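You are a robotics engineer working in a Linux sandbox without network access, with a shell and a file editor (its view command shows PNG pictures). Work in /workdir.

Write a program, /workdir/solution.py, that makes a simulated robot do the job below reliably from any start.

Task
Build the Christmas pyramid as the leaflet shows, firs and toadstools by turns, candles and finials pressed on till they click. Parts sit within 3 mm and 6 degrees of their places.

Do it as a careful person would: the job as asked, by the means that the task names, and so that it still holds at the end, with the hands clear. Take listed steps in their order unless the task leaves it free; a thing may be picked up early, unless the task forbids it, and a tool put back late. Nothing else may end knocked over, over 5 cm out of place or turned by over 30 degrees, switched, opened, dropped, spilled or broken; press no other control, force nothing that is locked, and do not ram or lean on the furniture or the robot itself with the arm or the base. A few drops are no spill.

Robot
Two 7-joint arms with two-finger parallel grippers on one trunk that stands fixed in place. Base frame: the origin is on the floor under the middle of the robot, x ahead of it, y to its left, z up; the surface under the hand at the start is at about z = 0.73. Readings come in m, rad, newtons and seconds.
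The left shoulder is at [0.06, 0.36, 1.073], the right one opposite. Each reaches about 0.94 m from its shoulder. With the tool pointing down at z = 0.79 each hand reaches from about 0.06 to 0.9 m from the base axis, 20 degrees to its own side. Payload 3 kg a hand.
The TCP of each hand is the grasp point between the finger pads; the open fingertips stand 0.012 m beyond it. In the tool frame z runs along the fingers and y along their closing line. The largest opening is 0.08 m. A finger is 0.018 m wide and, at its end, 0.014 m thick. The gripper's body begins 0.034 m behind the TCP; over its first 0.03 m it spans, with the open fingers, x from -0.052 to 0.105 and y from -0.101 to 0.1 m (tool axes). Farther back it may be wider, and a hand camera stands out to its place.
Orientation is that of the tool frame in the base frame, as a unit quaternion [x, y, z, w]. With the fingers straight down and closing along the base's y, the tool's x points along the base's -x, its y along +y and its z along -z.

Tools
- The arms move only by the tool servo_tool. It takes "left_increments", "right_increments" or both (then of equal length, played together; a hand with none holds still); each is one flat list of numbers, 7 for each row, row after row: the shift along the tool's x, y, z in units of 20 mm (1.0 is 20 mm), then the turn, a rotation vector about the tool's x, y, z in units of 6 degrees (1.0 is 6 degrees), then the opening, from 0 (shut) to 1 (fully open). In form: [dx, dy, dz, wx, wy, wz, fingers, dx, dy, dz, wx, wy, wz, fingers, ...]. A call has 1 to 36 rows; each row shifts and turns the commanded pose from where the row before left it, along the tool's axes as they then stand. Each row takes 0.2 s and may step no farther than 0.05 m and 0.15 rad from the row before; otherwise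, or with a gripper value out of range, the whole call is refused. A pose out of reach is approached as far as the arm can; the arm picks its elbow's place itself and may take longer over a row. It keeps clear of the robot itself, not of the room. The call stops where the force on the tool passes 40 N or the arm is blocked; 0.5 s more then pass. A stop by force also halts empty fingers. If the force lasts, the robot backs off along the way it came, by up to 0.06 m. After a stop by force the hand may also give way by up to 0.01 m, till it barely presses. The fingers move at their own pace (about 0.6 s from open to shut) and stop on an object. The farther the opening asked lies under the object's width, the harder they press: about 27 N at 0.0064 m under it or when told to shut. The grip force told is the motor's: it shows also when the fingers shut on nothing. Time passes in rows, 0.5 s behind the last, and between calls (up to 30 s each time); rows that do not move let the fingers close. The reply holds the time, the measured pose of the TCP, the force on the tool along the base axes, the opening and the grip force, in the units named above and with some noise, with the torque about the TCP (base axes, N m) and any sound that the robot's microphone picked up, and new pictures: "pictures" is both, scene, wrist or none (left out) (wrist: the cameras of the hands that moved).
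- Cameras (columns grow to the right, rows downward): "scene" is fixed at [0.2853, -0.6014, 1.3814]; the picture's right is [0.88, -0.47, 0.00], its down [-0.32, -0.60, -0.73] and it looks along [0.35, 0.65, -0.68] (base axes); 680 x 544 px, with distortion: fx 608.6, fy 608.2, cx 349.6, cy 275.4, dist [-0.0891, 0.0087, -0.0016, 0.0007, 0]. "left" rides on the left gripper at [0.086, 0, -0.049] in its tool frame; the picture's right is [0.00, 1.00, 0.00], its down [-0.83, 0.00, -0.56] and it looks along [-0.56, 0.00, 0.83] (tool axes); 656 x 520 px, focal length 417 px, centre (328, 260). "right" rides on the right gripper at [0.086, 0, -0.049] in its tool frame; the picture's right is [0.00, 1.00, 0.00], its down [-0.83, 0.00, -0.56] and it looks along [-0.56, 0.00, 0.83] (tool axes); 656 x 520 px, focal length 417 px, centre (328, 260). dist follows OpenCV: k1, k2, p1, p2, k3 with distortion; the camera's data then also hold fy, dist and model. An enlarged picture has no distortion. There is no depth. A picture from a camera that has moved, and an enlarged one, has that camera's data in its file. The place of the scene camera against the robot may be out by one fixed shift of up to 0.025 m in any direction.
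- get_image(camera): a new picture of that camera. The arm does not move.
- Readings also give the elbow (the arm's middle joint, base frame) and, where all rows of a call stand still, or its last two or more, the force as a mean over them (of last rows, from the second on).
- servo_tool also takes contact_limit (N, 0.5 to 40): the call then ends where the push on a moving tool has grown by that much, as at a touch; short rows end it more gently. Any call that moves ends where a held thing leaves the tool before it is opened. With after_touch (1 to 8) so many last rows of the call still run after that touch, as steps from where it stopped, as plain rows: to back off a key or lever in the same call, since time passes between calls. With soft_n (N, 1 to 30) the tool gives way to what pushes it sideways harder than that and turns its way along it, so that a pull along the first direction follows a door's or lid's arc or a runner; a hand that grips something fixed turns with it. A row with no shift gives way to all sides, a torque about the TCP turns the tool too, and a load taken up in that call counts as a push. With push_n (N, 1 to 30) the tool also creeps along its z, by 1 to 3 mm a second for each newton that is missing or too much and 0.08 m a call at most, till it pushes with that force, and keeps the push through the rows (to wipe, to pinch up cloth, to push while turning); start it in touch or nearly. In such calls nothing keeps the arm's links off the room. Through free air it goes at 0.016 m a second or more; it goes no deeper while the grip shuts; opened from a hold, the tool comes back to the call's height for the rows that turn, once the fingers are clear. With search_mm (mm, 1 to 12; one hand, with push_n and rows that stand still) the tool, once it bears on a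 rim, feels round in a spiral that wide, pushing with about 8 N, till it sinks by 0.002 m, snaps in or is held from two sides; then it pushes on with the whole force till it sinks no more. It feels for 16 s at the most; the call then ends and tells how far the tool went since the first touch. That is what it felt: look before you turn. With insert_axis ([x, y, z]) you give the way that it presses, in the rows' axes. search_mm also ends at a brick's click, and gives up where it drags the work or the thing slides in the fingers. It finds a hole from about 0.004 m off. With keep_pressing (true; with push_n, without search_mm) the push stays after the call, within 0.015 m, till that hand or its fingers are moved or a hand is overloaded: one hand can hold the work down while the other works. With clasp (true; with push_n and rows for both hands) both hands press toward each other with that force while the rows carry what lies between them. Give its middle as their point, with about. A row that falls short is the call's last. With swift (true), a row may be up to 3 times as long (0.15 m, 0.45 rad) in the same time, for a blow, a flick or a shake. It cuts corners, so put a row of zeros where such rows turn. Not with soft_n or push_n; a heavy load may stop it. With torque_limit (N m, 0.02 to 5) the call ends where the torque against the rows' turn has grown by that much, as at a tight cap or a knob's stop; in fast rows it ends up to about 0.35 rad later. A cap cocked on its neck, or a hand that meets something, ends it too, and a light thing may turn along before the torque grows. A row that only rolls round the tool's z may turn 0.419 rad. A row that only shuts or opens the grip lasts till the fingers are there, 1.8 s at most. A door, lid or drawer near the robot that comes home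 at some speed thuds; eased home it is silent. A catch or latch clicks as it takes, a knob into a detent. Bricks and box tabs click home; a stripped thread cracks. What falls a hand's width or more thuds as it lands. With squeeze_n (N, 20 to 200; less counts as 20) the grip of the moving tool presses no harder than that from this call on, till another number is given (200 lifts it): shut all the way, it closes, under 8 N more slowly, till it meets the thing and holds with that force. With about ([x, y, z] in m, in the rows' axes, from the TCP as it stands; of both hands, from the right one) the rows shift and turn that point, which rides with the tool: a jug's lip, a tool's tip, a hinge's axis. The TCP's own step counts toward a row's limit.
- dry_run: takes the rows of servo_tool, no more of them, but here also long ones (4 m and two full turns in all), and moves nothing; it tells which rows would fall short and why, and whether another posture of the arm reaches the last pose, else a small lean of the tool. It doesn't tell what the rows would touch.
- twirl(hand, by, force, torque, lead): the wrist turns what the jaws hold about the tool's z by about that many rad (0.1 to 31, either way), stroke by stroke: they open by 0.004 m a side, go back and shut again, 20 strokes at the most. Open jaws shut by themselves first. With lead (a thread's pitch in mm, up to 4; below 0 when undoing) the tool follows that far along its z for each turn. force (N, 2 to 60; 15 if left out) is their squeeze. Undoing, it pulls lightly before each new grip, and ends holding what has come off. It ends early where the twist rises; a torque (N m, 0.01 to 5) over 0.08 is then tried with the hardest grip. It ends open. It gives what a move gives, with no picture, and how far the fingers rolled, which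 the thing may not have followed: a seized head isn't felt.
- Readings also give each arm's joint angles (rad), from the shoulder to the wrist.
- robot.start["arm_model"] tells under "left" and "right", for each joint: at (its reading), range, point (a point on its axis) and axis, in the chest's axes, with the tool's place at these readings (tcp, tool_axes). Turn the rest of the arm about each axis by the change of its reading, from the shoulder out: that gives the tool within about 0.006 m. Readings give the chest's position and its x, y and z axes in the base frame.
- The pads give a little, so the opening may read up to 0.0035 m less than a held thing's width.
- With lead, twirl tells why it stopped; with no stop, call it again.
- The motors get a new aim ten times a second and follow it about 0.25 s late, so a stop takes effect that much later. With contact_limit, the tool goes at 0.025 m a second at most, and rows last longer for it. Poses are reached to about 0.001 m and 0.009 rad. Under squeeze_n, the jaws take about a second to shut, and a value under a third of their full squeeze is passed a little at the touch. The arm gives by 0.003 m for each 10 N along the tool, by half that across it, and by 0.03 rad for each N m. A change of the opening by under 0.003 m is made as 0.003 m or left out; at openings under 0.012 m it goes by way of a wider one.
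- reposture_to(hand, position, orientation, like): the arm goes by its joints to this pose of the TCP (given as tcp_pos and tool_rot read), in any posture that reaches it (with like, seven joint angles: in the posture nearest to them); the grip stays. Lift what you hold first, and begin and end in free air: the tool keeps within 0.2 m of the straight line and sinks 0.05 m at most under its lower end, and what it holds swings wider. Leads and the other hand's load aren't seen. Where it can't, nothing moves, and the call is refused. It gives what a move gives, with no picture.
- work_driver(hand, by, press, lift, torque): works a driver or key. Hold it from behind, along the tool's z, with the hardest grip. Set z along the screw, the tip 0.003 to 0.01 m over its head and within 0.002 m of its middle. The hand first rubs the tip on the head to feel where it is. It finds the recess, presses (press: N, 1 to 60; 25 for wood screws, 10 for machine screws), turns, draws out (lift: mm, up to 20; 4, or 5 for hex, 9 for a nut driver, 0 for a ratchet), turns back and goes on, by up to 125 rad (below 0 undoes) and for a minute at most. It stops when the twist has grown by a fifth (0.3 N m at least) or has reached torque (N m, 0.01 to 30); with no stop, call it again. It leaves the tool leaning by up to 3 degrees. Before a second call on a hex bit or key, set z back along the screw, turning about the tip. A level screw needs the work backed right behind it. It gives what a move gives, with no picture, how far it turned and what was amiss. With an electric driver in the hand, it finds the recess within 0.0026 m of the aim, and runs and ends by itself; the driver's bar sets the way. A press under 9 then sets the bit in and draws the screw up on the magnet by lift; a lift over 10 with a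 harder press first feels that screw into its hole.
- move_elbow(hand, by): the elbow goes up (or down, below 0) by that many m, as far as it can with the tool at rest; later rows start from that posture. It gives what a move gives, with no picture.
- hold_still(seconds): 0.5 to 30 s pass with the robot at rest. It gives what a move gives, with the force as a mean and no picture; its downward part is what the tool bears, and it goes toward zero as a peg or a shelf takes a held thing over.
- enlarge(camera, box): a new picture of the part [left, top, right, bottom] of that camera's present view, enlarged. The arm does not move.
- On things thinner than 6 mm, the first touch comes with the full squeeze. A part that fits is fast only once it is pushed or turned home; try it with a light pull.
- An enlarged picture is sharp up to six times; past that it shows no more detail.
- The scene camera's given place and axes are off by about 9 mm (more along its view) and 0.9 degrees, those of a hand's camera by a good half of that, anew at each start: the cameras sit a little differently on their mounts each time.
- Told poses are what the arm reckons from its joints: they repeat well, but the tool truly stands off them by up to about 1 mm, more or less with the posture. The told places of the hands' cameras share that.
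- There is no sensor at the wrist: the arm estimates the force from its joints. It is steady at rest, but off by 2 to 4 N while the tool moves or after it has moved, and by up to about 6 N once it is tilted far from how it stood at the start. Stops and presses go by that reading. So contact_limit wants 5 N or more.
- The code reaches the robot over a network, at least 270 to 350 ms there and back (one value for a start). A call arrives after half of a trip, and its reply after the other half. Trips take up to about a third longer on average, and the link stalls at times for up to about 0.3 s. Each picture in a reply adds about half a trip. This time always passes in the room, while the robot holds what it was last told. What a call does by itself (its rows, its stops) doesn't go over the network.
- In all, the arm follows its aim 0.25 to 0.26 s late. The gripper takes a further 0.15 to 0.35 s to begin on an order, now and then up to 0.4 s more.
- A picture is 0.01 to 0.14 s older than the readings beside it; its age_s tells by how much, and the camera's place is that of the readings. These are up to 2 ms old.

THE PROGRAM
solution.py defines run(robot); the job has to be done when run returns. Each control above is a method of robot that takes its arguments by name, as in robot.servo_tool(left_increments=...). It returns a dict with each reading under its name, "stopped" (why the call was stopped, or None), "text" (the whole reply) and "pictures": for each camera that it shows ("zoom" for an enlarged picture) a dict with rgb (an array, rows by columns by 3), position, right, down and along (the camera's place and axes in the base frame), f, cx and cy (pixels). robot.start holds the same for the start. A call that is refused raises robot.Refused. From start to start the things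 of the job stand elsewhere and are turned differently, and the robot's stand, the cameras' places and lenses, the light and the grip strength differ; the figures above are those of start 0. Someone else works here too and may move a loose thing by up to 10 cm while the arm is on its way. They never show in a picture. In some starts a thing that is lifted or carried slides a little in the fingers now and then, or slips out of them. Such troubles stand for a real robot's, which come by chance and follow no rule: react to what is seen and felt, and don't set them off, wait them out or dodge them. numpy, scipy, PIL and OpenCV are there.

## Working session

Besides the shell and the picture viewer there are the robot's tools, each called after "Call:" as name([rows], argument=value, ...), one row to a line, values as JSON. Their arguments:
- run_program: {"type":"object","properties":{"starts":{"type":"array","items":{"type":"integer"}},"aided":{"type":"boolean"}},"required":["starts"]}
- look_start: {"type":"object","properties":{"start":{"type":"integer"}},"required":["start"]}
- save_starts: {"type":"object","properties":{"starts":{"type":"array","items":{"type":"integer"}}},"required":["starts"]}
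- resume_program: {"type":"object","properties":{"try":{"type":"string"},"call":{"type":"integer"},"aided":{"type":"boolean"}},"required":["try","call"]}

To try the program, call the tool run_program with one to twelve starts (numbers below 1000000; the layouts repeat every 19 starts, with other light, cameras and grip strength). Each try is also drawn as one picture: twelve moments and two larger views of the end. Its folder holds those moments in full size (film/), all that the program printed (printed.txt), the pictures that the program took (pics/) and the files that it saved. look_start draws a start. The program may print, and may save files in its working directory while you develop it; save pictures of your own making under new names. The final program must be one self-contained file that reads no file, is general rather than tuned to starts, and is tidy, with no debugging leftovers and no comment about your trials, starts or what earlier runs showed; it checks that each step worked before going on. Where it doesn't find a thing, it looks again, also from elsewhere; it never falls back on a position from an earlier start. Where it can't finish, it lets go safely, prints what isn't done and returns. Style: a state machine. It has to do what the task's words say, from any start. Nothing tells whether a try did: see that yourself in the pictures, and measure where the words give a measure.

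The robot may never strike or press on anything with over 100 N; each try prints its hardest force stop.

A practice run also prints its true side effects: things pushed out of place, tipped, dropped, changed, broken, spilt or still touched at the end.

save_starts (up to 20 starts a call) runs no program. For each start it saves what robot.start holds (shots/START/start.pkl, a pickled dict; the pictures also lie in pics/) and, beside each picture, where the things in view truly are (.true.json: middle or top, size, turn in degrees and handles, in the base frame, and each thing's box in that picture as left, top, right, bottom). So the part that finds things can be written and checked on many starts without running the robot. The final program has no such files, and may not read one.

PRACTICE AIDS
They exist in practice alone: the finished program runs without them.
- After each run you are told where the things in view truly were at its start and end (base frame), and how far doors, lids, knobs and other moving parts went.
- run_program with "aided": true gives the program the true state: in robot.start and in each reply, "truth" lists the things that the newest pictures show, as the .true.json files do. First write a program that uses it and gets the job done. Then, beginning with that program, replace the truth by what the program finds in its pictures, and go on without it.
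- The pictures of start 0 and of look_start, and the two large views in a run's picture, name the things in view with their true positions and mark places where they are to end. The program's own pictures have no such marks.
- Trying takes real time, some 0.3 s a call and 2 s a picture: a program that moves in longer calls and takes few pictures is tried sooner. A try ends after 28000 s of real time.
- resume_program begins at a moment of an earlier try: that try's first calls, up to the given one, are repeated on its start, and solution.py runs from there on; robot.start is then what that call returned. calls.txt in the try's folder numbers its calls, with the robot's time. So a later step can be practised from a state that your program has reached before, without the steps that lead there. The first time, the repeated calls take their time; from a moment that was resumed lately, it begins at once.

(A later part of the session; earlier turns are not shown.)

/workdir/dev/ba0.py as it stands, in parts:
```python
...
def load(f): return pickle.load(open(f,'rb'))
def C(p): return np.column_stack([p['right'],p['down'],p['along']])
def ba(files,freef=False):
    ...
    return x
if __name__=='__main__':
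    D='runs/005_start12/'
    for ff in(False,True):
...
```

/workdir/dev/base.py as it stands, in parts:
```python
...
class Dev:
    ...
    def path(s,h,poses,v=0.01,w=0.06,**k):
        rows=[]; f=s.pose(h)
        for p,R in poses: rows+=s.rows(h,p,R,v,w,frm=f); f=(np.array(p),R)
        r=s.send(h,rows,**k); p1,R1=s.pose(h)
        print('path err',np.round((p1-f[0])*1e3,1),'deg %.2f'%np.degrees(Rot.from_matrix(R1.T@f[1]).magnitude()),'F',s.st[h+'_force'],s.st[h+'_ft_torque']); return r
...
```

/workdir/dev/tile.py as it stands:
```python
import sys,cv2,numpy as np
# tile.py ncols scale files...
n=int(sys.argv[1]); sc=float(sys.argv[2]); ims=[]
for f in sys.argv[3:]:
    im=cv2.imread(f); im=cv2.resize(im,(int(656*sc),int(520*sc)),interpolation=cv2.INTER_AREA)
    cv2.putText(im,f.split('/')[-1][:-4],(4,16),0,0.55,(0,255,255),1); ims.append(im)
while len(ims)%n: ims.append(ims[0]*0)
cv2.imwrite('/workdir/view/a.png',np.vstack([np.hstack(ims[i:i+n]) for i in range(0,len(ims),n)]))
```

Call:
run_program(starts=[0,21], aided=true)

```text
start 0: the program ran to its end; ended at 76 s after 45 calls; force stops 0; side effects: none; picture: runs/007_start0/film.png
truly, at the start (base frame, m): pyramid foot middle [0.605, 0.054, 0.752], turned 105.0 degrees; pyramid turntable middle [0.72, 0.29, 0.829], turned -90.0 degrees; little fir middle [0.626, 0.451, 0.758], turned 28.0 degrees; toadstool middle [0.62, 0.285, 0.761], turned -90.0 degrees; little fir middle [0.62, 0.335, 0.768], turned -90.0 degrees; toadstool middle [0.62, 0.235, 0.761], turned -90.0 degrees; cross beam middle [0.535, 0.275, 0.754], turned -80.0 degrees; turned pillar middle [0.61, -0.115, 0.814], turned -90.0 degrees; turned pillar middle [0.545, -0.115, 0.814], turned -90.0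 degrees; vane wheel middle [0.703, -0.225, 0.774], turned -90.0 degrees; red finial middle [0.53, -0.206, 0.749], turned 11.0 degrees; red finial middle [0.557, -0.348, 0.739], turned 114.0 degrees; pyramid candle middle [0.591, -0.17, 0.775], turned -90.0 degrees; pyramid candle middle [0.591, -0.214, 0.775], turned -90.0 degrees; pyramid candle middle [0.591, -0.258, 0.775], turned -90.0 degrees; pyramid candle middle [0.591, -0.302, 0.775], turned -90.0 degrees
truly, at the end (base frame, m): pyramid foot middle [0.605, 0.054, 0.752], turned 105.0 degrees; pyramid turntable middle [0.72, 0.29, 0.829], turned -90.0 degrees; little fir middle [0.626, 0.451, 0.758], turned 28.0 degrees; toadstool middle [0.62, 0.285, 0.761], turned -90.0 degrees; little fir middle [0.62, 0.335, 0.768], turned -90.0 degrees; toadstool middle [0.62, 0.235, 0.761], turned -90.0 degrees; cross beam middle [0.535, 0.275, 0.754], turned -80.0 degrees; turned pillar middle [0.61, -0.115, 0.814], turned -90.0 degrees; turned pillar middle [0.545, -0.115, 0.814], turned -90.0 degrees; vane wheel middle [0.703, -0.225, 0.774], turned -90.0 degrees; red finial middle [0.53, -0.206, 0.749], turned 11.0 degrees; red finial middle [0.557, -0.348, 0.739], turned 114.0 degrees; pyramid candle middle [0.591, -0.17, 0.775], turned -90.0 degrees; pyramid candle middle [0.591, -0.214, 0.775], turned -90.0 degrees; pyramid candle middle [0.591, -0.258, 0.775], turned -90.0 degrees; pyramid candle middle [0.591, -0.302, 0.775], turned -90.0 degrees
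  0.    -0.014  0.002 -0.005 -0.004  0.002] err [0.1 0.8 0.6] fk err [ 0.1 -0.7 -0.9] None t: 1.2
rp [0.518 0.268 1.087] dt 1.2 dq [ 0.013  0.004 -0.013 -0.003 -0.005  0.001  0.006] err [ 0.2  0.1 -0.3] fk err [ 0.6  0.3 -0.1] None t: 2.4
rp [0.515 0.246 1.085] dt 1.9 dq [ 0.002  0.    -0.003  0.002  0.002 -0.004 -0.003] err [ 0.2 -0.1  0. ] fk err [ 0.2  0.4 -0.3] None t: 4.3
rp [0.516 0.268 1.111] dt 5.0 dq [-0.002  0.     0.001  0.     0.002  0.001 -0.001] err [-0.1 -0.3  0.1] fk err [-0.1  0.5 -0.2] None t: 9.3
rp [0.543 0.113 1.228] dt 3.1 dq [ 0.038  0.    -0.032  0.    -0.008 -0.016  0.005] err [-0.1  0.2  0.3] fk err [ 0.7  0.2 -0.3] None t: 12.4
rp [0.646 0.247 1.383] dt 2.5 dq [-0.081 -0.005  0.071  0.007 -0.02   0.012  0.045] err [-0.1  0.5 -0.2] fk err [-0.  -0.2 -0.4] None t: 14.9
rp [0.633 0.237 1.374] dt 6.1 dq [-0.877 -0.067  0.542 -0.165 -1.089 -0.131  1.203] err [-0.2 -0.2 -0.3] fk err [ 0.  -0.4 -0.6] None t: 21.0
rp [0.517 0.268 1.111] dt 3.1 dq [-0.018  0.     0.017  0.     0.002 -0.004 -0.003] err [ 0.3 -0.5  0.3] fk err [ 0.5  0.7 -0.1] None t: 24.1
rp [ 0.516 -0.269  1.11 ] dt 1.3 dq [-0.011  0.002  0.008 -0.001  0.002  0.001  0.001] err [ 0.  -0.8 -0.2] fk err [ 0.4 -0.3 -0.5] None t: 25.4
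go left [0.4883 0.054  1.0005] err mm [-0.5  0.8  1. ] deg 0.32 q [0.251, 0.019, 0.368, 2.239, -0.005, 0.883, 0.62] F [-0.7, 0.7, 0.5] t 31.0
go left [0.5847 0.1689 1.0005] err mm [-0.2 -1.  -0.3] deg 0.32 q [0.082, 0.115, 0.274, 2.121, -0.04, 0.913, -1.012] F [1.5, 0.2, 0.1] t 36.1
go left [0.4559 0.1791 0.9456] err mm [-0.4  0.3 -0. ] deg 0.43 q [0.202, -0.209, 0.295, 2.786, 0.562, 0.243, -0.721] F [1.0, -1.6, -0.1] t 39.6
go left [0.5343 0.0415 1.017 ] err mm [-0.4 -0.2 -0.8] deg 0.57 q [0.058, 0.227, 0.534, 1.936, 0.0, 1.143, 0.761] F [-1.4, 0.4, -0.3] t 44.6
grip 0.0241 0.0
grip 0.0799 0.1
go right [0.4883 0.054  1.0005] err mm [-1.4 -0.5  1.1] deg 0.26 q [0.332, 0.23, 0.459, 1.983, -0.119, 0.953, 0.85] F [2.6, 1.2, -2.5] t 56.8
go right [ 0.5847 -0.0609  1.0005] err mm [-0.4  0.6  0.7] deg 0.24 q [0.044, 0.269, 0.506, 1.941, -0.155, 0.972, -0.777] F [0.7, 0.4, 1.0] t 61.2
go right [ 0.4559 -0.0711  0.9456] err mm [ 0.6  1.2 -1. ] deg 0.41 q [0.079, -0.059, 0.578, 2.635, 0.192, 0.213, -0.22] F [1.5, -1.1, -0.8] t 65.4
go right [0.5343 0.0665 1.017 ] err mm [-0.2 -1.5  0.7] deg 0.48 q [0.227, 0.431, 0.546, 1.674, -0.08, 1.201, 0.958] F [0.9, -0.4, -1.3] t 70.3
grip 0.0238 0.0
grip 0.0795 0.1
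real 64.17662215232849 sim 75.5 1798601971.3392103

start 21: the program ran to its end; ended at 73 s after 45 calls; force stops 0; side effects: none; picture: runs/007_start21/film.png
truly, at the start (base frame, m): pyramid foot middle [0.778, 0.012, 0.752], turned -16.0 degrees; pyramid turntable middle [0.793, 0.246, 0.829], turned -1.0 degrees; little fir middle [0.705, 0.442, 0.739], turned -2.0 degrees; toadstool middle [0.67, 0.235, 0.761], turned -90.0 degrees; little fir middle [0.67, 0.285, 0.768], turned -90.0 degrees; toadstool middle [0.629, 0.124, 0.743], turned -2.0 degrees; cross beam middle [0.605, 0.26, 0.754], turned -90.0 degrees; turned pillar middle [0.682, -0.172, 0.814], turned -89.0 degrees; turned pillar middle [0.617, -0.173, 0.814], turned -89.0 degrees; vane wheel middle [0.777, -0.281, 0.774], turned -89.0 degrees; red finial middle [0.615, -0.25, 0.751], turned -89.0 degrees; red finial middle [0.61, -0.371, 0.749], turned -45.0 degrees; pyramid candle middle [0.664, -0.228, 0.775], turned -89.0 degrees; pyramid candle middle [0.664, -0.272, 0.775], turned -89.0 degrees; pyramid candle middle [0.665, -0.316, 0.775], turned -89.0 degrees; pyramid candle middle [0.666, -0.36, 0.775], turned -89.0 degrees
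truly, at the end (base frame, m): pyramid foot middle [0.778, 0.012, 0.752], turned -16.0 degrees; pyramid turntable middle [0.793, 0.246, 0.829], turned -1.0 degrees; little fir middle [0.705, 0.442, 0.739], turned -2.0 degrees; toadstool middle [0.67, 0.235, 0.761], turned -90.0 degrees; little fir middle [0.67, 0.285, 0.768], turned -90.0 degrees; toadstool middle [0.629, 0.124, 0.743], turned -2.0 degrees; cross beam middle [0.605, 0.26, 0.754], turned -90.0 degrees; turned pillar middle [0.682, -0.172, 0.814], turned -89.0 degrees; turned pillar middle [0.617, -0.173, 0.814], turned -89.0 degrees; vane wheel middle [0.777, -0.281, 0.774], turned -89.0 degrees; red finial middle [0.615, -0.25, 0.751], turned -89.0 degrees; red finial middle [0.61, -0.371, 0.749], turned -45.0 degrees; pyramid candle middle [0.664, -0.228, 0.775], turned -89.0 degrees; pyramid candle middle [0.664, -0.272, 0.775], turned -89.0 degrees; pyramid candle middle [0.665, -0.316, 0.775], turned -89.0 degrees; pyramid candle middle [0.666, -0.36, 0.775], turned -89.0 degrees
-0.001  0.002  0.     0.002] err [-0.   0.4  0.3] fk err [ 0.3 -0.3  0.2] None t: 1.7
rp [0.518 0.268 1.087] dt 1.2 dq [ 0.001  0.004 -0.001 -0.003  0.     0.003  0.002] err [ 0.4 -0.6 -0.5] fk err [-0.   0.5 -0.2] None t: 2.9
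rp [0.515 0.246 1.086] dt 1.8 dq [ 0.     0.     0.     0.    -0.001  0.     0.001] err [-0. -0. -0.] fk err [0.  0.2 0. ] None t: 4.7
rp [0.517 0.268 1.111] dt 5.0 dq [ 0.001  0.    -0.001  0.002  0.002 -0.004 -0.003] err [ 0.2 -0.1 -0.1] fk err [-0.  -0.2 -0.5] None t: 9.7
rp [0.543 0.112 1.228] dt 3.1 dq [ 0.027  0.    -0.023  0.004  0.003 -0.009  0.   ] err [-0.1  0.  -0.3] fk err [-0.   0.  -0.5] None t: 12.8
rp [0.646 0.246 1.383] dt 2.5 dq [-0.051 -0.002  0.045  0.002 -0.024  0.005  0.035] err [-0.3 -0.3  0.5] fk err [ 0.5  0.7 -0.2] None t: 15.3
rp [0.633 0.237 1.374] dt 6.0 dq [-0.875 -0.067  0.541 -0.165 -1.086 -0.126  1.2  ] err [ 0.4  0.2 -0.1] fk err [-0.2 -0.3 -0.6] None t: 21.3
rp [0.517 0.268 1.111] dt 3.1 dq [-0.013  0.     0.013 -0.001  0.002  0.003 -0.001] err [-0.5 -0.2  0.2] fk err [ 0.2  0.1 -0.2] None t: 24.4
rp [ 0.517 -0.268  1.111] dt 1.6 dq [-0.027  0.     0.026 -0.001  0.007  0.003 -0.006] err [-0.5  0.1  0.1] fk err [ 0.2  0.2 -0.3] None t: 26.0
go left [0.6613 0.012  1.0005] err mm [-0.2  0.9  1.2] deg 0.20 q [0.312, 0.524, 0.262, 1.527, -0.143, 1.108, 0.602] F [1.9, -0.1, -0.5] t 30.9
go left [0.7577 0.1269 1.0005] err mm [-0.  -1.5 -0.4] deg 0.16 q [0.042, 0.709, 0.414, 1.265, -0.281, 1.227, -0.937] F [1.2, 0.3, -0.3] t 35.9
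go left [0.6289 0.1371 0.9456] err mm [ 0.1  0.4 -0. ] deg 0.49 q [-0.079, 0.265, 0.442, 2.227, 0.028, 0.337, -0.389] F [3.8, -1.0, -0.5] t 39.2
go left [ 7.073e-01 -5.000e-04  1.017e+00] err mm [-1.2 -0.4 -1.1] deg 0.39 q [0.361, 0.846, 0.227, 0.925, -0.061, 1.524, 0.703] F [0.6, 1.7, -1.1] t 44.0
grip 0.0241 0.0
grip 0.0796 0.1
go right [0.6613 0.012  1.0005] err mm [-0.7  0.2 -1.4] deg 0.54 q [0.354, 0.576, 0.262, 1.45, -0.157, 1.143, 0.644] F [-1.0, 1.2, 0.2] t 55.6
go right [ 0.7577 -0.1029  1.0005] err mm [ 0.4  0.1 -0.3] deg 0.38 q [0.073, 0.742, 0.422, 1.215, -0.293, 1.243, -0.913] F [-1.8, 0.3, -0.2] t 59.9
go right [ 0.6289 -0.1131  0.9456] err mm [-0.5 -0.7 -0.6] deg 0.38 q [-0.031, 0.288, 0.431, 2.194, -0.03, 0.353, -0.302] F [1.5, 0.6, 0.7] t 63.2
go right [0.7073 0.0245 1.017 ] err mm [-0.   0.7  0.6] deg 0.43 q [0.408, 0.949, 0.227, 0.738, -0.066, 1.602, 0.726] F [-0.8, 0.4, -0.8] t 68.3
grip 0.0235 0.1
grip 0.08 0.1
real 64.65054416656494 sim 73.2 1798601971.359796
```

```bash
cd /workdir/runs/; ls; grep -h "^rp\|REF" 007*/printed.txt | cut -c1-220; grep -h real 00[78]*/printed.txt
```

```text
002_start1
003_start13
004_start0
005_start12
006_start1
007_start0
007_start21
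rp [0.517 0.268 1.111] dt 1.2 dq [ 0.015  0.    -0.014  0.002 -0.005 -0.004  0.002] err [0.1 0.8 0.6] fk err [ 0.1 -0.7 -0.9] None t: 1.2
rp [0.518 0.268 1.087] dt 1.2 dq [ 0.013  0.004 -0.013 -0.003 -0.005  0.001  0.006] err [ 0.2  0.1 -0.3] fk err [ 0.6  0.3 -0.1] None t: 2.4
rp [0.515 0.246 1.085] dt 1.9 dq [ 0.002  0.    -0.003  0.002  0.002 -0.004 -0.003] err [ 0.2 -0.1  0. ] fk err [ 0.2  0.4 -0.3] None t: 4.3
rp [0.516 0.268 1.111] dt 5.0 dq [-0.002  0.     0.001  0.     0.002  0.001 -0.001] err [-0.1 -0.3  0.1] fk err [-0.1  0.5 -0.2] None t: 9.3
rp [0.543 0.113 1.228] dt 3.1 dq [ 0.038  0.    -0.032  0.    -0.008 -0.016  0.005] err [-0.1  0.2  0.3] fk err [ 0.7  0.2 -0.3] None t: 12.4
rp [0.646 0.247 1.383] dt 2.5 dq [-0.081 -0.005  0.071  0.007 -0.02   0.012  0.045] err [-0.1  0.5 -0.2] fk err [-0.  -0.2 -0.4] None t: 14.9
rp [0.633 0.237 1.374] dt 6.1 dq [-0.877 -0.067  0.542 -0.165 -1.089 -0.131  1.203] err [-0.2 -0.2 -0.3] fk err [ 0.  -0.4 -0.6] None t: 21.0
rp [0.517 0.268 1.111] dt 3.1 dq [-0.018  0.     0.017  0.     0.002 -0.004 -0.003] err [ 0.3 -0.5  0.3] fk err [ 0.5  0.7 -0.1] None t: 24.1
rp [ 0.516 -0.269  1.11 ] dt 1.3 dq [-0.011  0.002  0.008 -0.001  0.002  0.001  0.001] err [ 0.  -0.8 -0.2] fk err [ 0.4 -0.3 -0.5] None t: 25.4
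rp [0.517 0.268 1.111] dt 1.7 dq [ 0.001  0.    -0.002 -0.001  0.002  0.     0.002] err [-0.   0.4  0.3] fk err [ 0.3 -0.3  0.2] None t: 1.7
rp [0.518 0.268 1.087] dt 1.2 dq [ 0.001  0.004 -0.001 -0.003  0.     0.003  0.002] err [ 0.4 -0.6 -0.5] fk err [-0.   0.5 -0.2] None t: 2.9
rp [0.515 0.246 1.086] dt 1.8 dq [ 0.     0.     0.     0.    -0.001  0.     0.001] err [-0. -0. -0.] fk err [0.  0.2 0. ] None t: 4.7
rp [0.517 0.268 1.111] dt 5.0 dq [ 0.001  0.    -0.001  0.002  0.002 -0.004 -0.003] err [ 0.2 -0.1 -0.1] fk err [-0.  -0.2 -0.5] None t: 9.7
rp [0.543 0.112 1.228] dt 3.1 dq [ 0.027  0.    -0.023  0.004  0.003 -0.009  0.   ] err [-0.1  0.  -0.3] fk err [-0.   0.  -0.5] None t: 12.8
rp [0.646 0.246 1.383] dt 2.5 dq [-0.051 -0.002  0.045  0.002 -0.024  0.005  0.035] err [-0.3 -0.3  0.5] fk err [ 0.5  0.7 -0.2] None t: 15.3
rp [0.633 0.237 1.374] dt 6.0 dq [-0.875 -0.067  0.541 -0.165 -1.086 -0.126  1.2  ] err [ 0.4  0.2 -0.1] fk err [-0.2 -0.3 -0.6] None t: 21.3
rp [0.517 0.268 1.111] dt 3.1 dq [-0.013  0.     0.013 -0.001  0.002  0.003 -0.001] err [-0.5 -0.2  0.2] fk err [ 0.2  0.1 -0.2] None t: 24.4
rp [ 0.517 -0.268  1.111] dt 1.6 dq [-0.027  0.     0.026 -0.001  0.007  0.003 -0.006] err [-0.5  0.1  0.1] fk err [ 0.2  0.2 -0.3] None t: 26.0
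real 64.17662215232849 sim 75.5 1798601971.3392103
real 64.65054416656494 sim 73.2 1798601971.359796
```

```bash
cd /workdir; cat > dev/t2.py <<'E'
import sys; sys.path.insert(0,'dev')
from ba0 import *
# pixel convention between plain and enlarged pictures
for a,b in [('007_start0/left0','007_start0/leftz0'),('007_start21/right1','007_start21/rightz1'),('005_start12/L4','005_start12/Lz4'),('005_start12/L4','005_start12/Ld4')]:
    p,z=load(f'runs/{a}.pkl'),load(f'runs/{b}.pkl'); k=p['f']/z['f']
    g=lambda q:cv2.cvtColor(q['rgb'],cv2.COLOR_RGB2GRAY).astype(np.float32)
    zs=cv2.GaussianBlur(g(z),(0,0),0.7/k)
    M=np.array([[k,0,p['cx']-k*z['cx']],[0,k,p['cy']-k*z['cy']]],np.float32)
    up=cv2.warpAffine(g(p),M,(656,520),flags=cv2.INTER_CUBIC|cv2.WARP_INVERSE_MAP)
    W=np.eye(2,3,dtype=np.float32); _,W=cv2.findTransformECC(zs,up,W,cv2.MOTION_AFFINE,(3,200,1e-7),None,1)
    print('zoom',1/k,'shift at centre (plain px)',(W@[328,260,1]-[328,260])*k,'expected if +0.5 convention',-0.5*(1-k),W[:,:2].ravel(), z['position']-p['position'])
E
python3 dev/t2.py; cd runs; python3 ../dev/tile.py 3 0.8 007_start0/leftfa.png 007_start0/leftfb.png 007_start0/leftfc.png 007_start21/rightfa.png 007_start21/rightfb.png 007_start21/rightfc.png
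```

```text
zoom 2.251379227632526 shift at centre (plain px) [-0.296 -0.401] expected if +0.5 convention -0.27791391434050716 [1.001 0.    0.    0.999] [-0.  0.  0.]
zoom 2.241544734948429 shift at centre (plain px) [-0.324 -0.196] expected if +0.5 convention -0.27693953986088815 [ 0.999 -0.001  0.001  1.   ] [-0.  0.  0.]
zoom 2.0474934036939314 shift at centre (plain px) [-0.265 -0.132] expected if +0.5 convention -0.25579896907216493 [ 1.001  0.    -0.     1.   ] [ 0. -0.  0.]
zoom 4.29791316862557 shift at centre (plain px) [-0.152 -0.182] expected if +0.5 convention -0.3836644714811921 [ 1.     0.001 -0.007  1.003] [ 0. -0.  0.]
```

View /workdir/view/a.png

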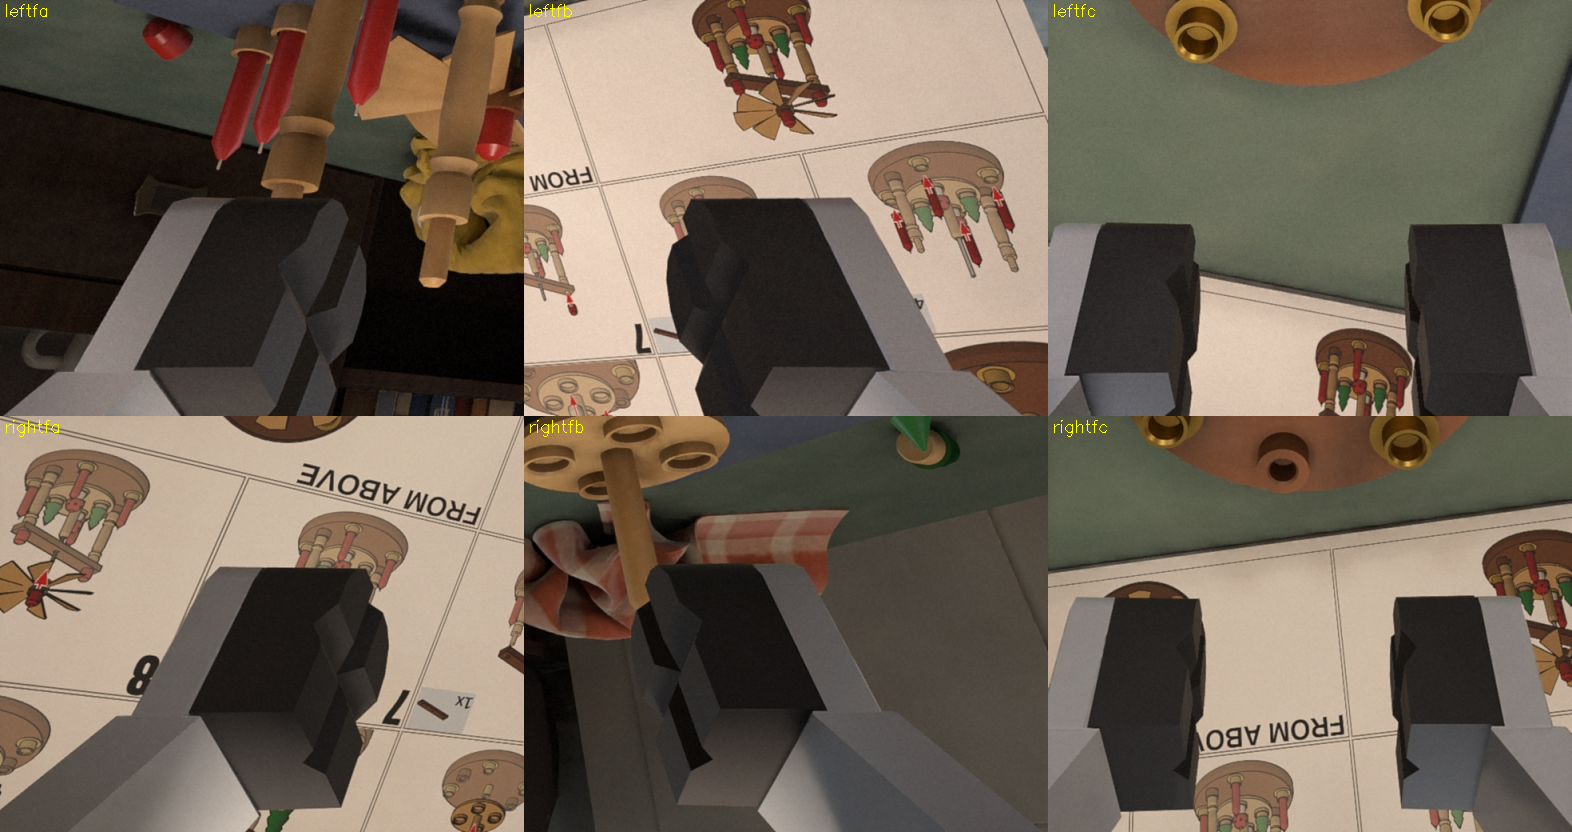

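```bash
mkdir -p /workdir/src; cd /workdir; cat > src/a_geom.py <<'E'
import itertools
import math

import cv2
import numpy as np
from scipy.spatial.transform import Rotation

MM = 1e-3
DEG = math.pi / 180
UP = np.array([0.0, 0.0, 1.0])
HANDS = ("left", "right")


# ------------------------------------------------------------------ poses

def unit(v):
    v = np.asarray(v, float)
    return v / (np.linalg.norm(v, axis=-1, keepdims=True) + 1e-12)


def norm(v):
    return np.linalg.norm(v, axis=-1)


def turn(rotvec):
    return Rotation.from_rotvec(rotvec).as_matrix()


def rotvec(matrix):
    return Rotation.from_matrix(matrix).as_rotvec()


def pose(p=(0, 0, 0), rot=None):
    """A 4 x 4 pose from a position and a rotation matrix."""
    t = np.eye(4)
    t[:3, 3] = p
    if rot is not None:
        t[:3, :3] = rot
    return t


def inverse(t):
    out = np.zeros_like(t)
    back = np.swapaxes(t[..., :3, :3], -1, -2)
    out[..., :3, :3] = back
    out[..., :3, 3] = -(back @ t[..., :3, 3:])[..., 0]
    out[..., 3, 3] = 1
    return out


def apply(t, points):
    return np.asarray(points, float) @ t[:3, :3].T + t[:3, 3]


def shifted(t, step):
    out = np.array(t, float)
    out[..., :3, 3] += step
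    return out


def spin(angle):
    return pose(rot=turn(UP * angle))


def heading(angle):
    return np.array([math.cos(angle), math.sin(angle), 0.0])


def yaw_of(t):
    return math.atan2(t[1, 0], t[0, 0])


def wrap(angle, period=2 * math.pi):
    return (angle + period / 2) % period - period / 2


def angle_between(a, b):
    return math.atan2(norm(np.cross(a, b)), np.dot(a, b))


def aligning(a, b):
    """The least rotation that brings the direction a to b."""
    axis = np.cross(a, b)
    if norm(axis) < 1e-9:
        axis = np.cross(a, (1.0, 0.0, 0.0) if abs(a[0]) < 0.9 else (0.0, 1.0, 0.0))
    return turn(unit(axis) * angle_between(a, b))


def blend(a, b, share):
    """The pose at that share of the straight way from a to b."""
    rot = a[:3, :3] @ turn(rotvec(a[:3, :3].T @ b[:3, :3]) * share)
    return pose(a[:3, 3] + (b[:3, 3] - a[:3, 3]) * share, rot)


def apart(a, b):
    """Distance and angle between two poses."""
    return norm(a[:3, 3] - b[:3, 3]), norm(rotvec(a[:3, :3].T @ b[:3, :3]))


# ------------------------------------------------------------------ shapes

class Shape:
    """A rigid thing made of turned solids and boxes; it is described in mm and kept in m."""

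    def __init__(self):
        self.cones = np.zeros((0, 6))      # x, y, r0, z0, r1, z1
        self.outlined = np.zeros(0, bool)  # cones whose outline is looked for
        self.boxes = []                    # pose, half sizes
        self.creases = np.zeros((0, 13))   # point, tangent, the two faces' normals, sharp
        self.skin = np.zeros((0, 7))       # point, normal, colour

    def lathe(self, profile, at=(0, 0), faint=()):
        """Adds a turned solid: rows of radius, height and the colour from there on, bottom first."""
        rz = np.array([row[:2] for row in profile], float) * MM
        centre = np.array([at[0], at[1], 0]) * MM
        step = np.diff(rz, axis=0)
        normals = unit(np.column_stack([step[:, 1], -step[:, 0]]))
        colours = list(itertools.accumulate((row[2:] for row in profile), lambda a, b: b or a))
        rows = [[*centre[:2], *a, *b] for a, b in zip(rz, rz[1:])]
        self.cones = np.vstack([self.cones, rows])
        self.outlined = np.r_[self.outlined, normals[:, 0] > 0.2]
        for i in range(1, len(rz) - 1):
            if i in faint or rz[i, 0] < 1.5 * MM:
                continue
            out = self.ring(rz[i, 0], 0.8 * MM)
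            sharp = normals[i - 1] @ normals[i] < 0.8 or colours[i - 1] != colours[i]
            self.add_creases(centre + out * rz[i, 0] + UP * rz[i, 1], np.cross(UP, out),
                             out * normals[i - 1, 0] + UP * normals[i - 1, 1],
                             out * normals[i, 0] + UP * normals[i, 1], sharp)
        pitch = max(2.2 * MM, rz[:, 0].max() / 9)
        for a, d, n, colour in zip(rz, step, normals, colours):
            count = int(round(norm(d) / pitch)) if colour and colour[0] != PLAIN else 0
            for k in range(count):
                r, z = a + d * (k + 0.5) / count
                out = self.ring(r, pitch)
                self.add_skin(centre + out * r + UP * z, out * n[0] + UP * n[1], colour[0])
        return self

    def box(self, low, high, frame=np.eye(4)):
        """Adds a box that hides what is behind it."""
        low, high = np.array(low) * MM, np.array(high) * MM
        self.boxes.append((frame @ pose((low + high) / 2), (high - low) / 2))
        return self

    def line(self, a, b, face, other, sharp=True):
        """Adds a straight edge between two faces."""
        a, b = np.array(a) * MM, np.array(b) * MM
        count = max(2, int(norm(b - a) / (0.8 * MM)))
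        self.add_creases(a + np.outer((np.arange(count) + 0.5) / count, b - a), unit(b - a), face, other, sharp)
        return self

    def add_creases(self, points, tangents, faces, others, sharp):
        parts = [np.broadcast_to(v, points.shape) for v in (points, tangents, faces, others)]
        self.creases = np.vstack([self.creases, np.column_stack(parts + [np.full(len(points), sharp)])])

    def add_skin(self, points, normals, colour):
        rows = [points, np.broadcast_to(normals, points.shape), np.full(len(points), colour)]
        self.skin = np.vstack([self.skin, np.column_stack(rows)])

    @staticmethod
    def ring(radius, pitch):
        count = max(6, int(round(2 * math.pi * radius / pitch)))
        angles = (np.arange(count) + 0.5) * 2 * math.pi / count
        return np.column_stack([np.cos(angles), np.sin(angles), np.zeros(count)])

    def edges(self, eye):
        """Points of the edges that face the eye, their tangents, the way out, and which are outline."""
        c = self.creases
        ray = unit(eye - c[:, :3])
        a, b = np.sum(ray * c[:, 6:9], 1), np.sum(ray * c[:, 9:12], 1)
        rim = (a > 0) != (b > 0)
        keep = rim | ((np.minimum(a, b) > 0.06) & (c[:, 12] > 0))
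        points, tangents, outs, rims = [c[keep, :3]], [c[keep, 3:6]], [c[keep, 6:9] + c[keep, 9:12]], [rim[keep]]
        for x, y, r0, z0, r1, z1 in self.cones[self.outlined]:
            slope = (r1 - r0) / (z1 - z0)
            cosine = (r0 + slope * (eye[2] - z0)) / max(math.hypot(eye[0] - x, eye[1] - y), 1e-9)
            if abs(cosine) > 0.98:
                continue
            count = max(1, int(math.hypot(r1 - r0, z1 - z0) / (0.8 * MM)))
            for side in (-1, 1):
                out = heading(math.atan2(eye[1] - y, eye[0] - x) + side * math.acos(cosine))
                along = out * (r1 - r0) + UP * (z1 - z0)
                points.append(np.array([x, y, z0]) + out * r0 + np.outer((np.arange(count) + 0.5) / count, along))
                tangents.append(np.tile(unit(along), (count, 1)))
                outs.append(np.tile(out - UP * slope, (count, 1)))
                rims.append(np.ones(count, bool))
        return np.vstack(points), np.vstack(tangents), unit(np.vstack(outs)), np.concatenate(rims)

    def hides(self, points, eye):
        """Which of the points this shape hides from the eye; both are given in its own frame."""
        hidden = np.zeros(len(points), bool)
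        d = eye - points
        with np.errstate(divide="ignore", invalid="ignore"):
            if len(self.cones):
                x, y, r0, z0, r1, z1 = self.cones.T
                px, py, pz = points[:, :1] - x, points[:, 1:2] - y, points[:, 2:]
                dx, dy, dz = d[:, :1], d[:, 1:2], d[:, 2:]
                flat = np.abs(z1 - z0) < 1e-9
                t = (z0 - pz) / dz
                r = np.hypot(px + t * dx, py + t * dy)
                hit = flat & (t > 0) & (t < 1) & ((r - r0) * (r - r1) < 0)
                slope = (r1 - r0) / np.where(flat, 1, z1 - z0)
                here = r0 + slope * (pz - z0)
                qa = dx * dx + dy * dy - (slope * dz) ** 2
                qb = px * dx + py * dy - here * slope * dz
                root = np.sqrt(qb * qb - qa * (px * px + py * py - here * here))
                for t in ((-qb - root) / qa, (-qb + root) / qa):
                    z = pz + t * dz
                    hit |= ~flat & (t > 0) & (t < 1) & ((z - z0) * (z - z1) < 0)
                hidden |= hit.any(1)
            for frame, half in self.boxes:
                p, v = (points - frame[:3, 3]) @ frame[:3, :3], d @ frame[:3, :3]
                t0, t1 = (-half - p) / v, (half - p) / v
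                near, far = np.minimum(t0, t1).max(1), np.maximum(t0, t1).min(1)
                hidden |= (near < far) & (far > 0) & (near < 1)
        return hidden


PLAIN, RED, GREEN, WOOD, BROWN, WHITE, BLUE = range(7)
E
cat > dev/rect.py <<'E'
import sys; sys.path.insert(0,'dev')
from ba0 import *
def cam(p,x):
    return p['position']+C(p)@x[:3]*1e-3, C(p)@Rot.from_rotvec(x[3:6]*1e-3).as_matrix()
def rect(p,x,base,rr,z0,z1,s):
    c,Cm=cam(p,x); base=np.array(base); u=np.cross([0,0,1],base-c); u/=np.linalg.norm(u)
    r,z=np.meshgrid(np.arange(-rr,rr,1/s),np.arange(z1,z0,-1/s))
    X=base+r[...,None]*u*1e-3+z[...,None]*np.array([0,0,1e-3]); d=(X-c)@Cm
    im=cv2.remap(p['rgb'][:,:,::-1],(p['f']*d[...,0]/d[...,2]+p['cx']-.5).astype('f'),(p['f']*d[...,1]/d[...,2]+p['cy']-.5).astype('f'),cv2.INTER_CUBIC)
    im=(255*(im/255.)**0.75).astype('u1')
    for k in range(int(z0),int(z1)+1):
        y=int(round((z1-k)*s))
        cv2.line(im,(0,y),(14 if k%5==0 else 5,y),(0,255,255))
        if k%10==0: cv2.putText(im,str(k),(16,y+4),0,0.4,(0,255,255)); cv2.line(im,(int(rr*s)-4,y),(int(rr*s)+4,y),(255,255,0))
    return im
if __name__=='__main__':
    D='runs/005_start12/'
    xl=np.array([1.648,0.403,-7.667,1.85,-3.254,1.961])
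    ims=[rect(load(D+'fir1.pkl'),xl,[0.670,0.385,0.74],18,-3,60,12),rect(load(D+'toad0.pkl'),xl,[0.72,0.293,0.74],18,-3,60,12),rect(load(D+'tt_side_low.pkl'),xl,[0.82,0.405,0.74],54,-3,60,12)[:,500:],rect(load(D+'tt_side_top.pkl'),xl,[0.82,0.405,0.74],12,120,183,12)]
    cv2.imwrite('view/a.png',np.hstack(ims))
E
python3 dev/rect.py
cat > dev/t3.py <<'E'
import sys; sys.path.insert(0,'dev')
from ba0 import *
import ba0
ba([f'runs/007_start0/left{k}.pkl' for k in range(4)]+[f'runs/007_start0/leftz{k}.pkl' for k in range(4)][:0])
ba([f'runs/007_start0/right{k}.pkl' for k in range(4)])
ba([f'runs/007_start21/left{k}.pkl' for k in range(4)])
ba([f'runs/007_start21/right{k}.pkl' for k in range(4)])
E
python3 dev/t3.py
```

```text
t mm [-0.564 -3.67  48.711] rot mrad [ 5.811 -0.398 -1.723] f 6.305852744200945e-06
[(0, 1, 93, -0.05, 15.81), (0, 2, 90, 0.05, 0.54), (0, 3, 128, -0.0, 0.77), (1, 2, 43, 0.04, 18.81), (1, 3, 54, -0.07, 5.35), (2, 3, 86, 0.1, 10.19)]
t mm [ 2.165  4.041 19.689] rot mrad [ 0.884  6.646 -1.933] f 7.29773042331822e-06
[(0, 1, 60, -0.12, 0.28), (0, 2, 83, -0.12, 0.21), (0, 3, 132, 0.0, 0.22), (1, 2, 38, -0.0, 0.19), (1, 3, 68, 0.02, 0.42), (2, 3, 51, 0.15, 0.2)]
t mm [  1.448  -6.843 -35.832] rot mrad [-3.864  6.341  0.296] f -2.934877878162437e-07
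[(0, 1, 85, 0.06, 0.24), (0, 2, 69, 0.01, 0.15), (0, 3, 141, 0.02, 0.19), (1, 2, 64, 0.03, 0.13), (1, 3, 58, -0.08, 0.22), (2, 3, 67, 0.01, 0.42)]
t mm [-0.35  -3.606 -6.516] rot mrad [-0.709  9.042 -1.438] f 2.592974062166972e-05
[(0, 1, 126, -0.19, 5.37), (0, 2, 143, -0.07, 0.23), (0, 3, 203, 0.1, 0.24), (1, 2, 97, 0.23, 0.4), (1, 3, 144, -0.08, 0.54), (2, 3, 123, 0.21, 0.4)]
```

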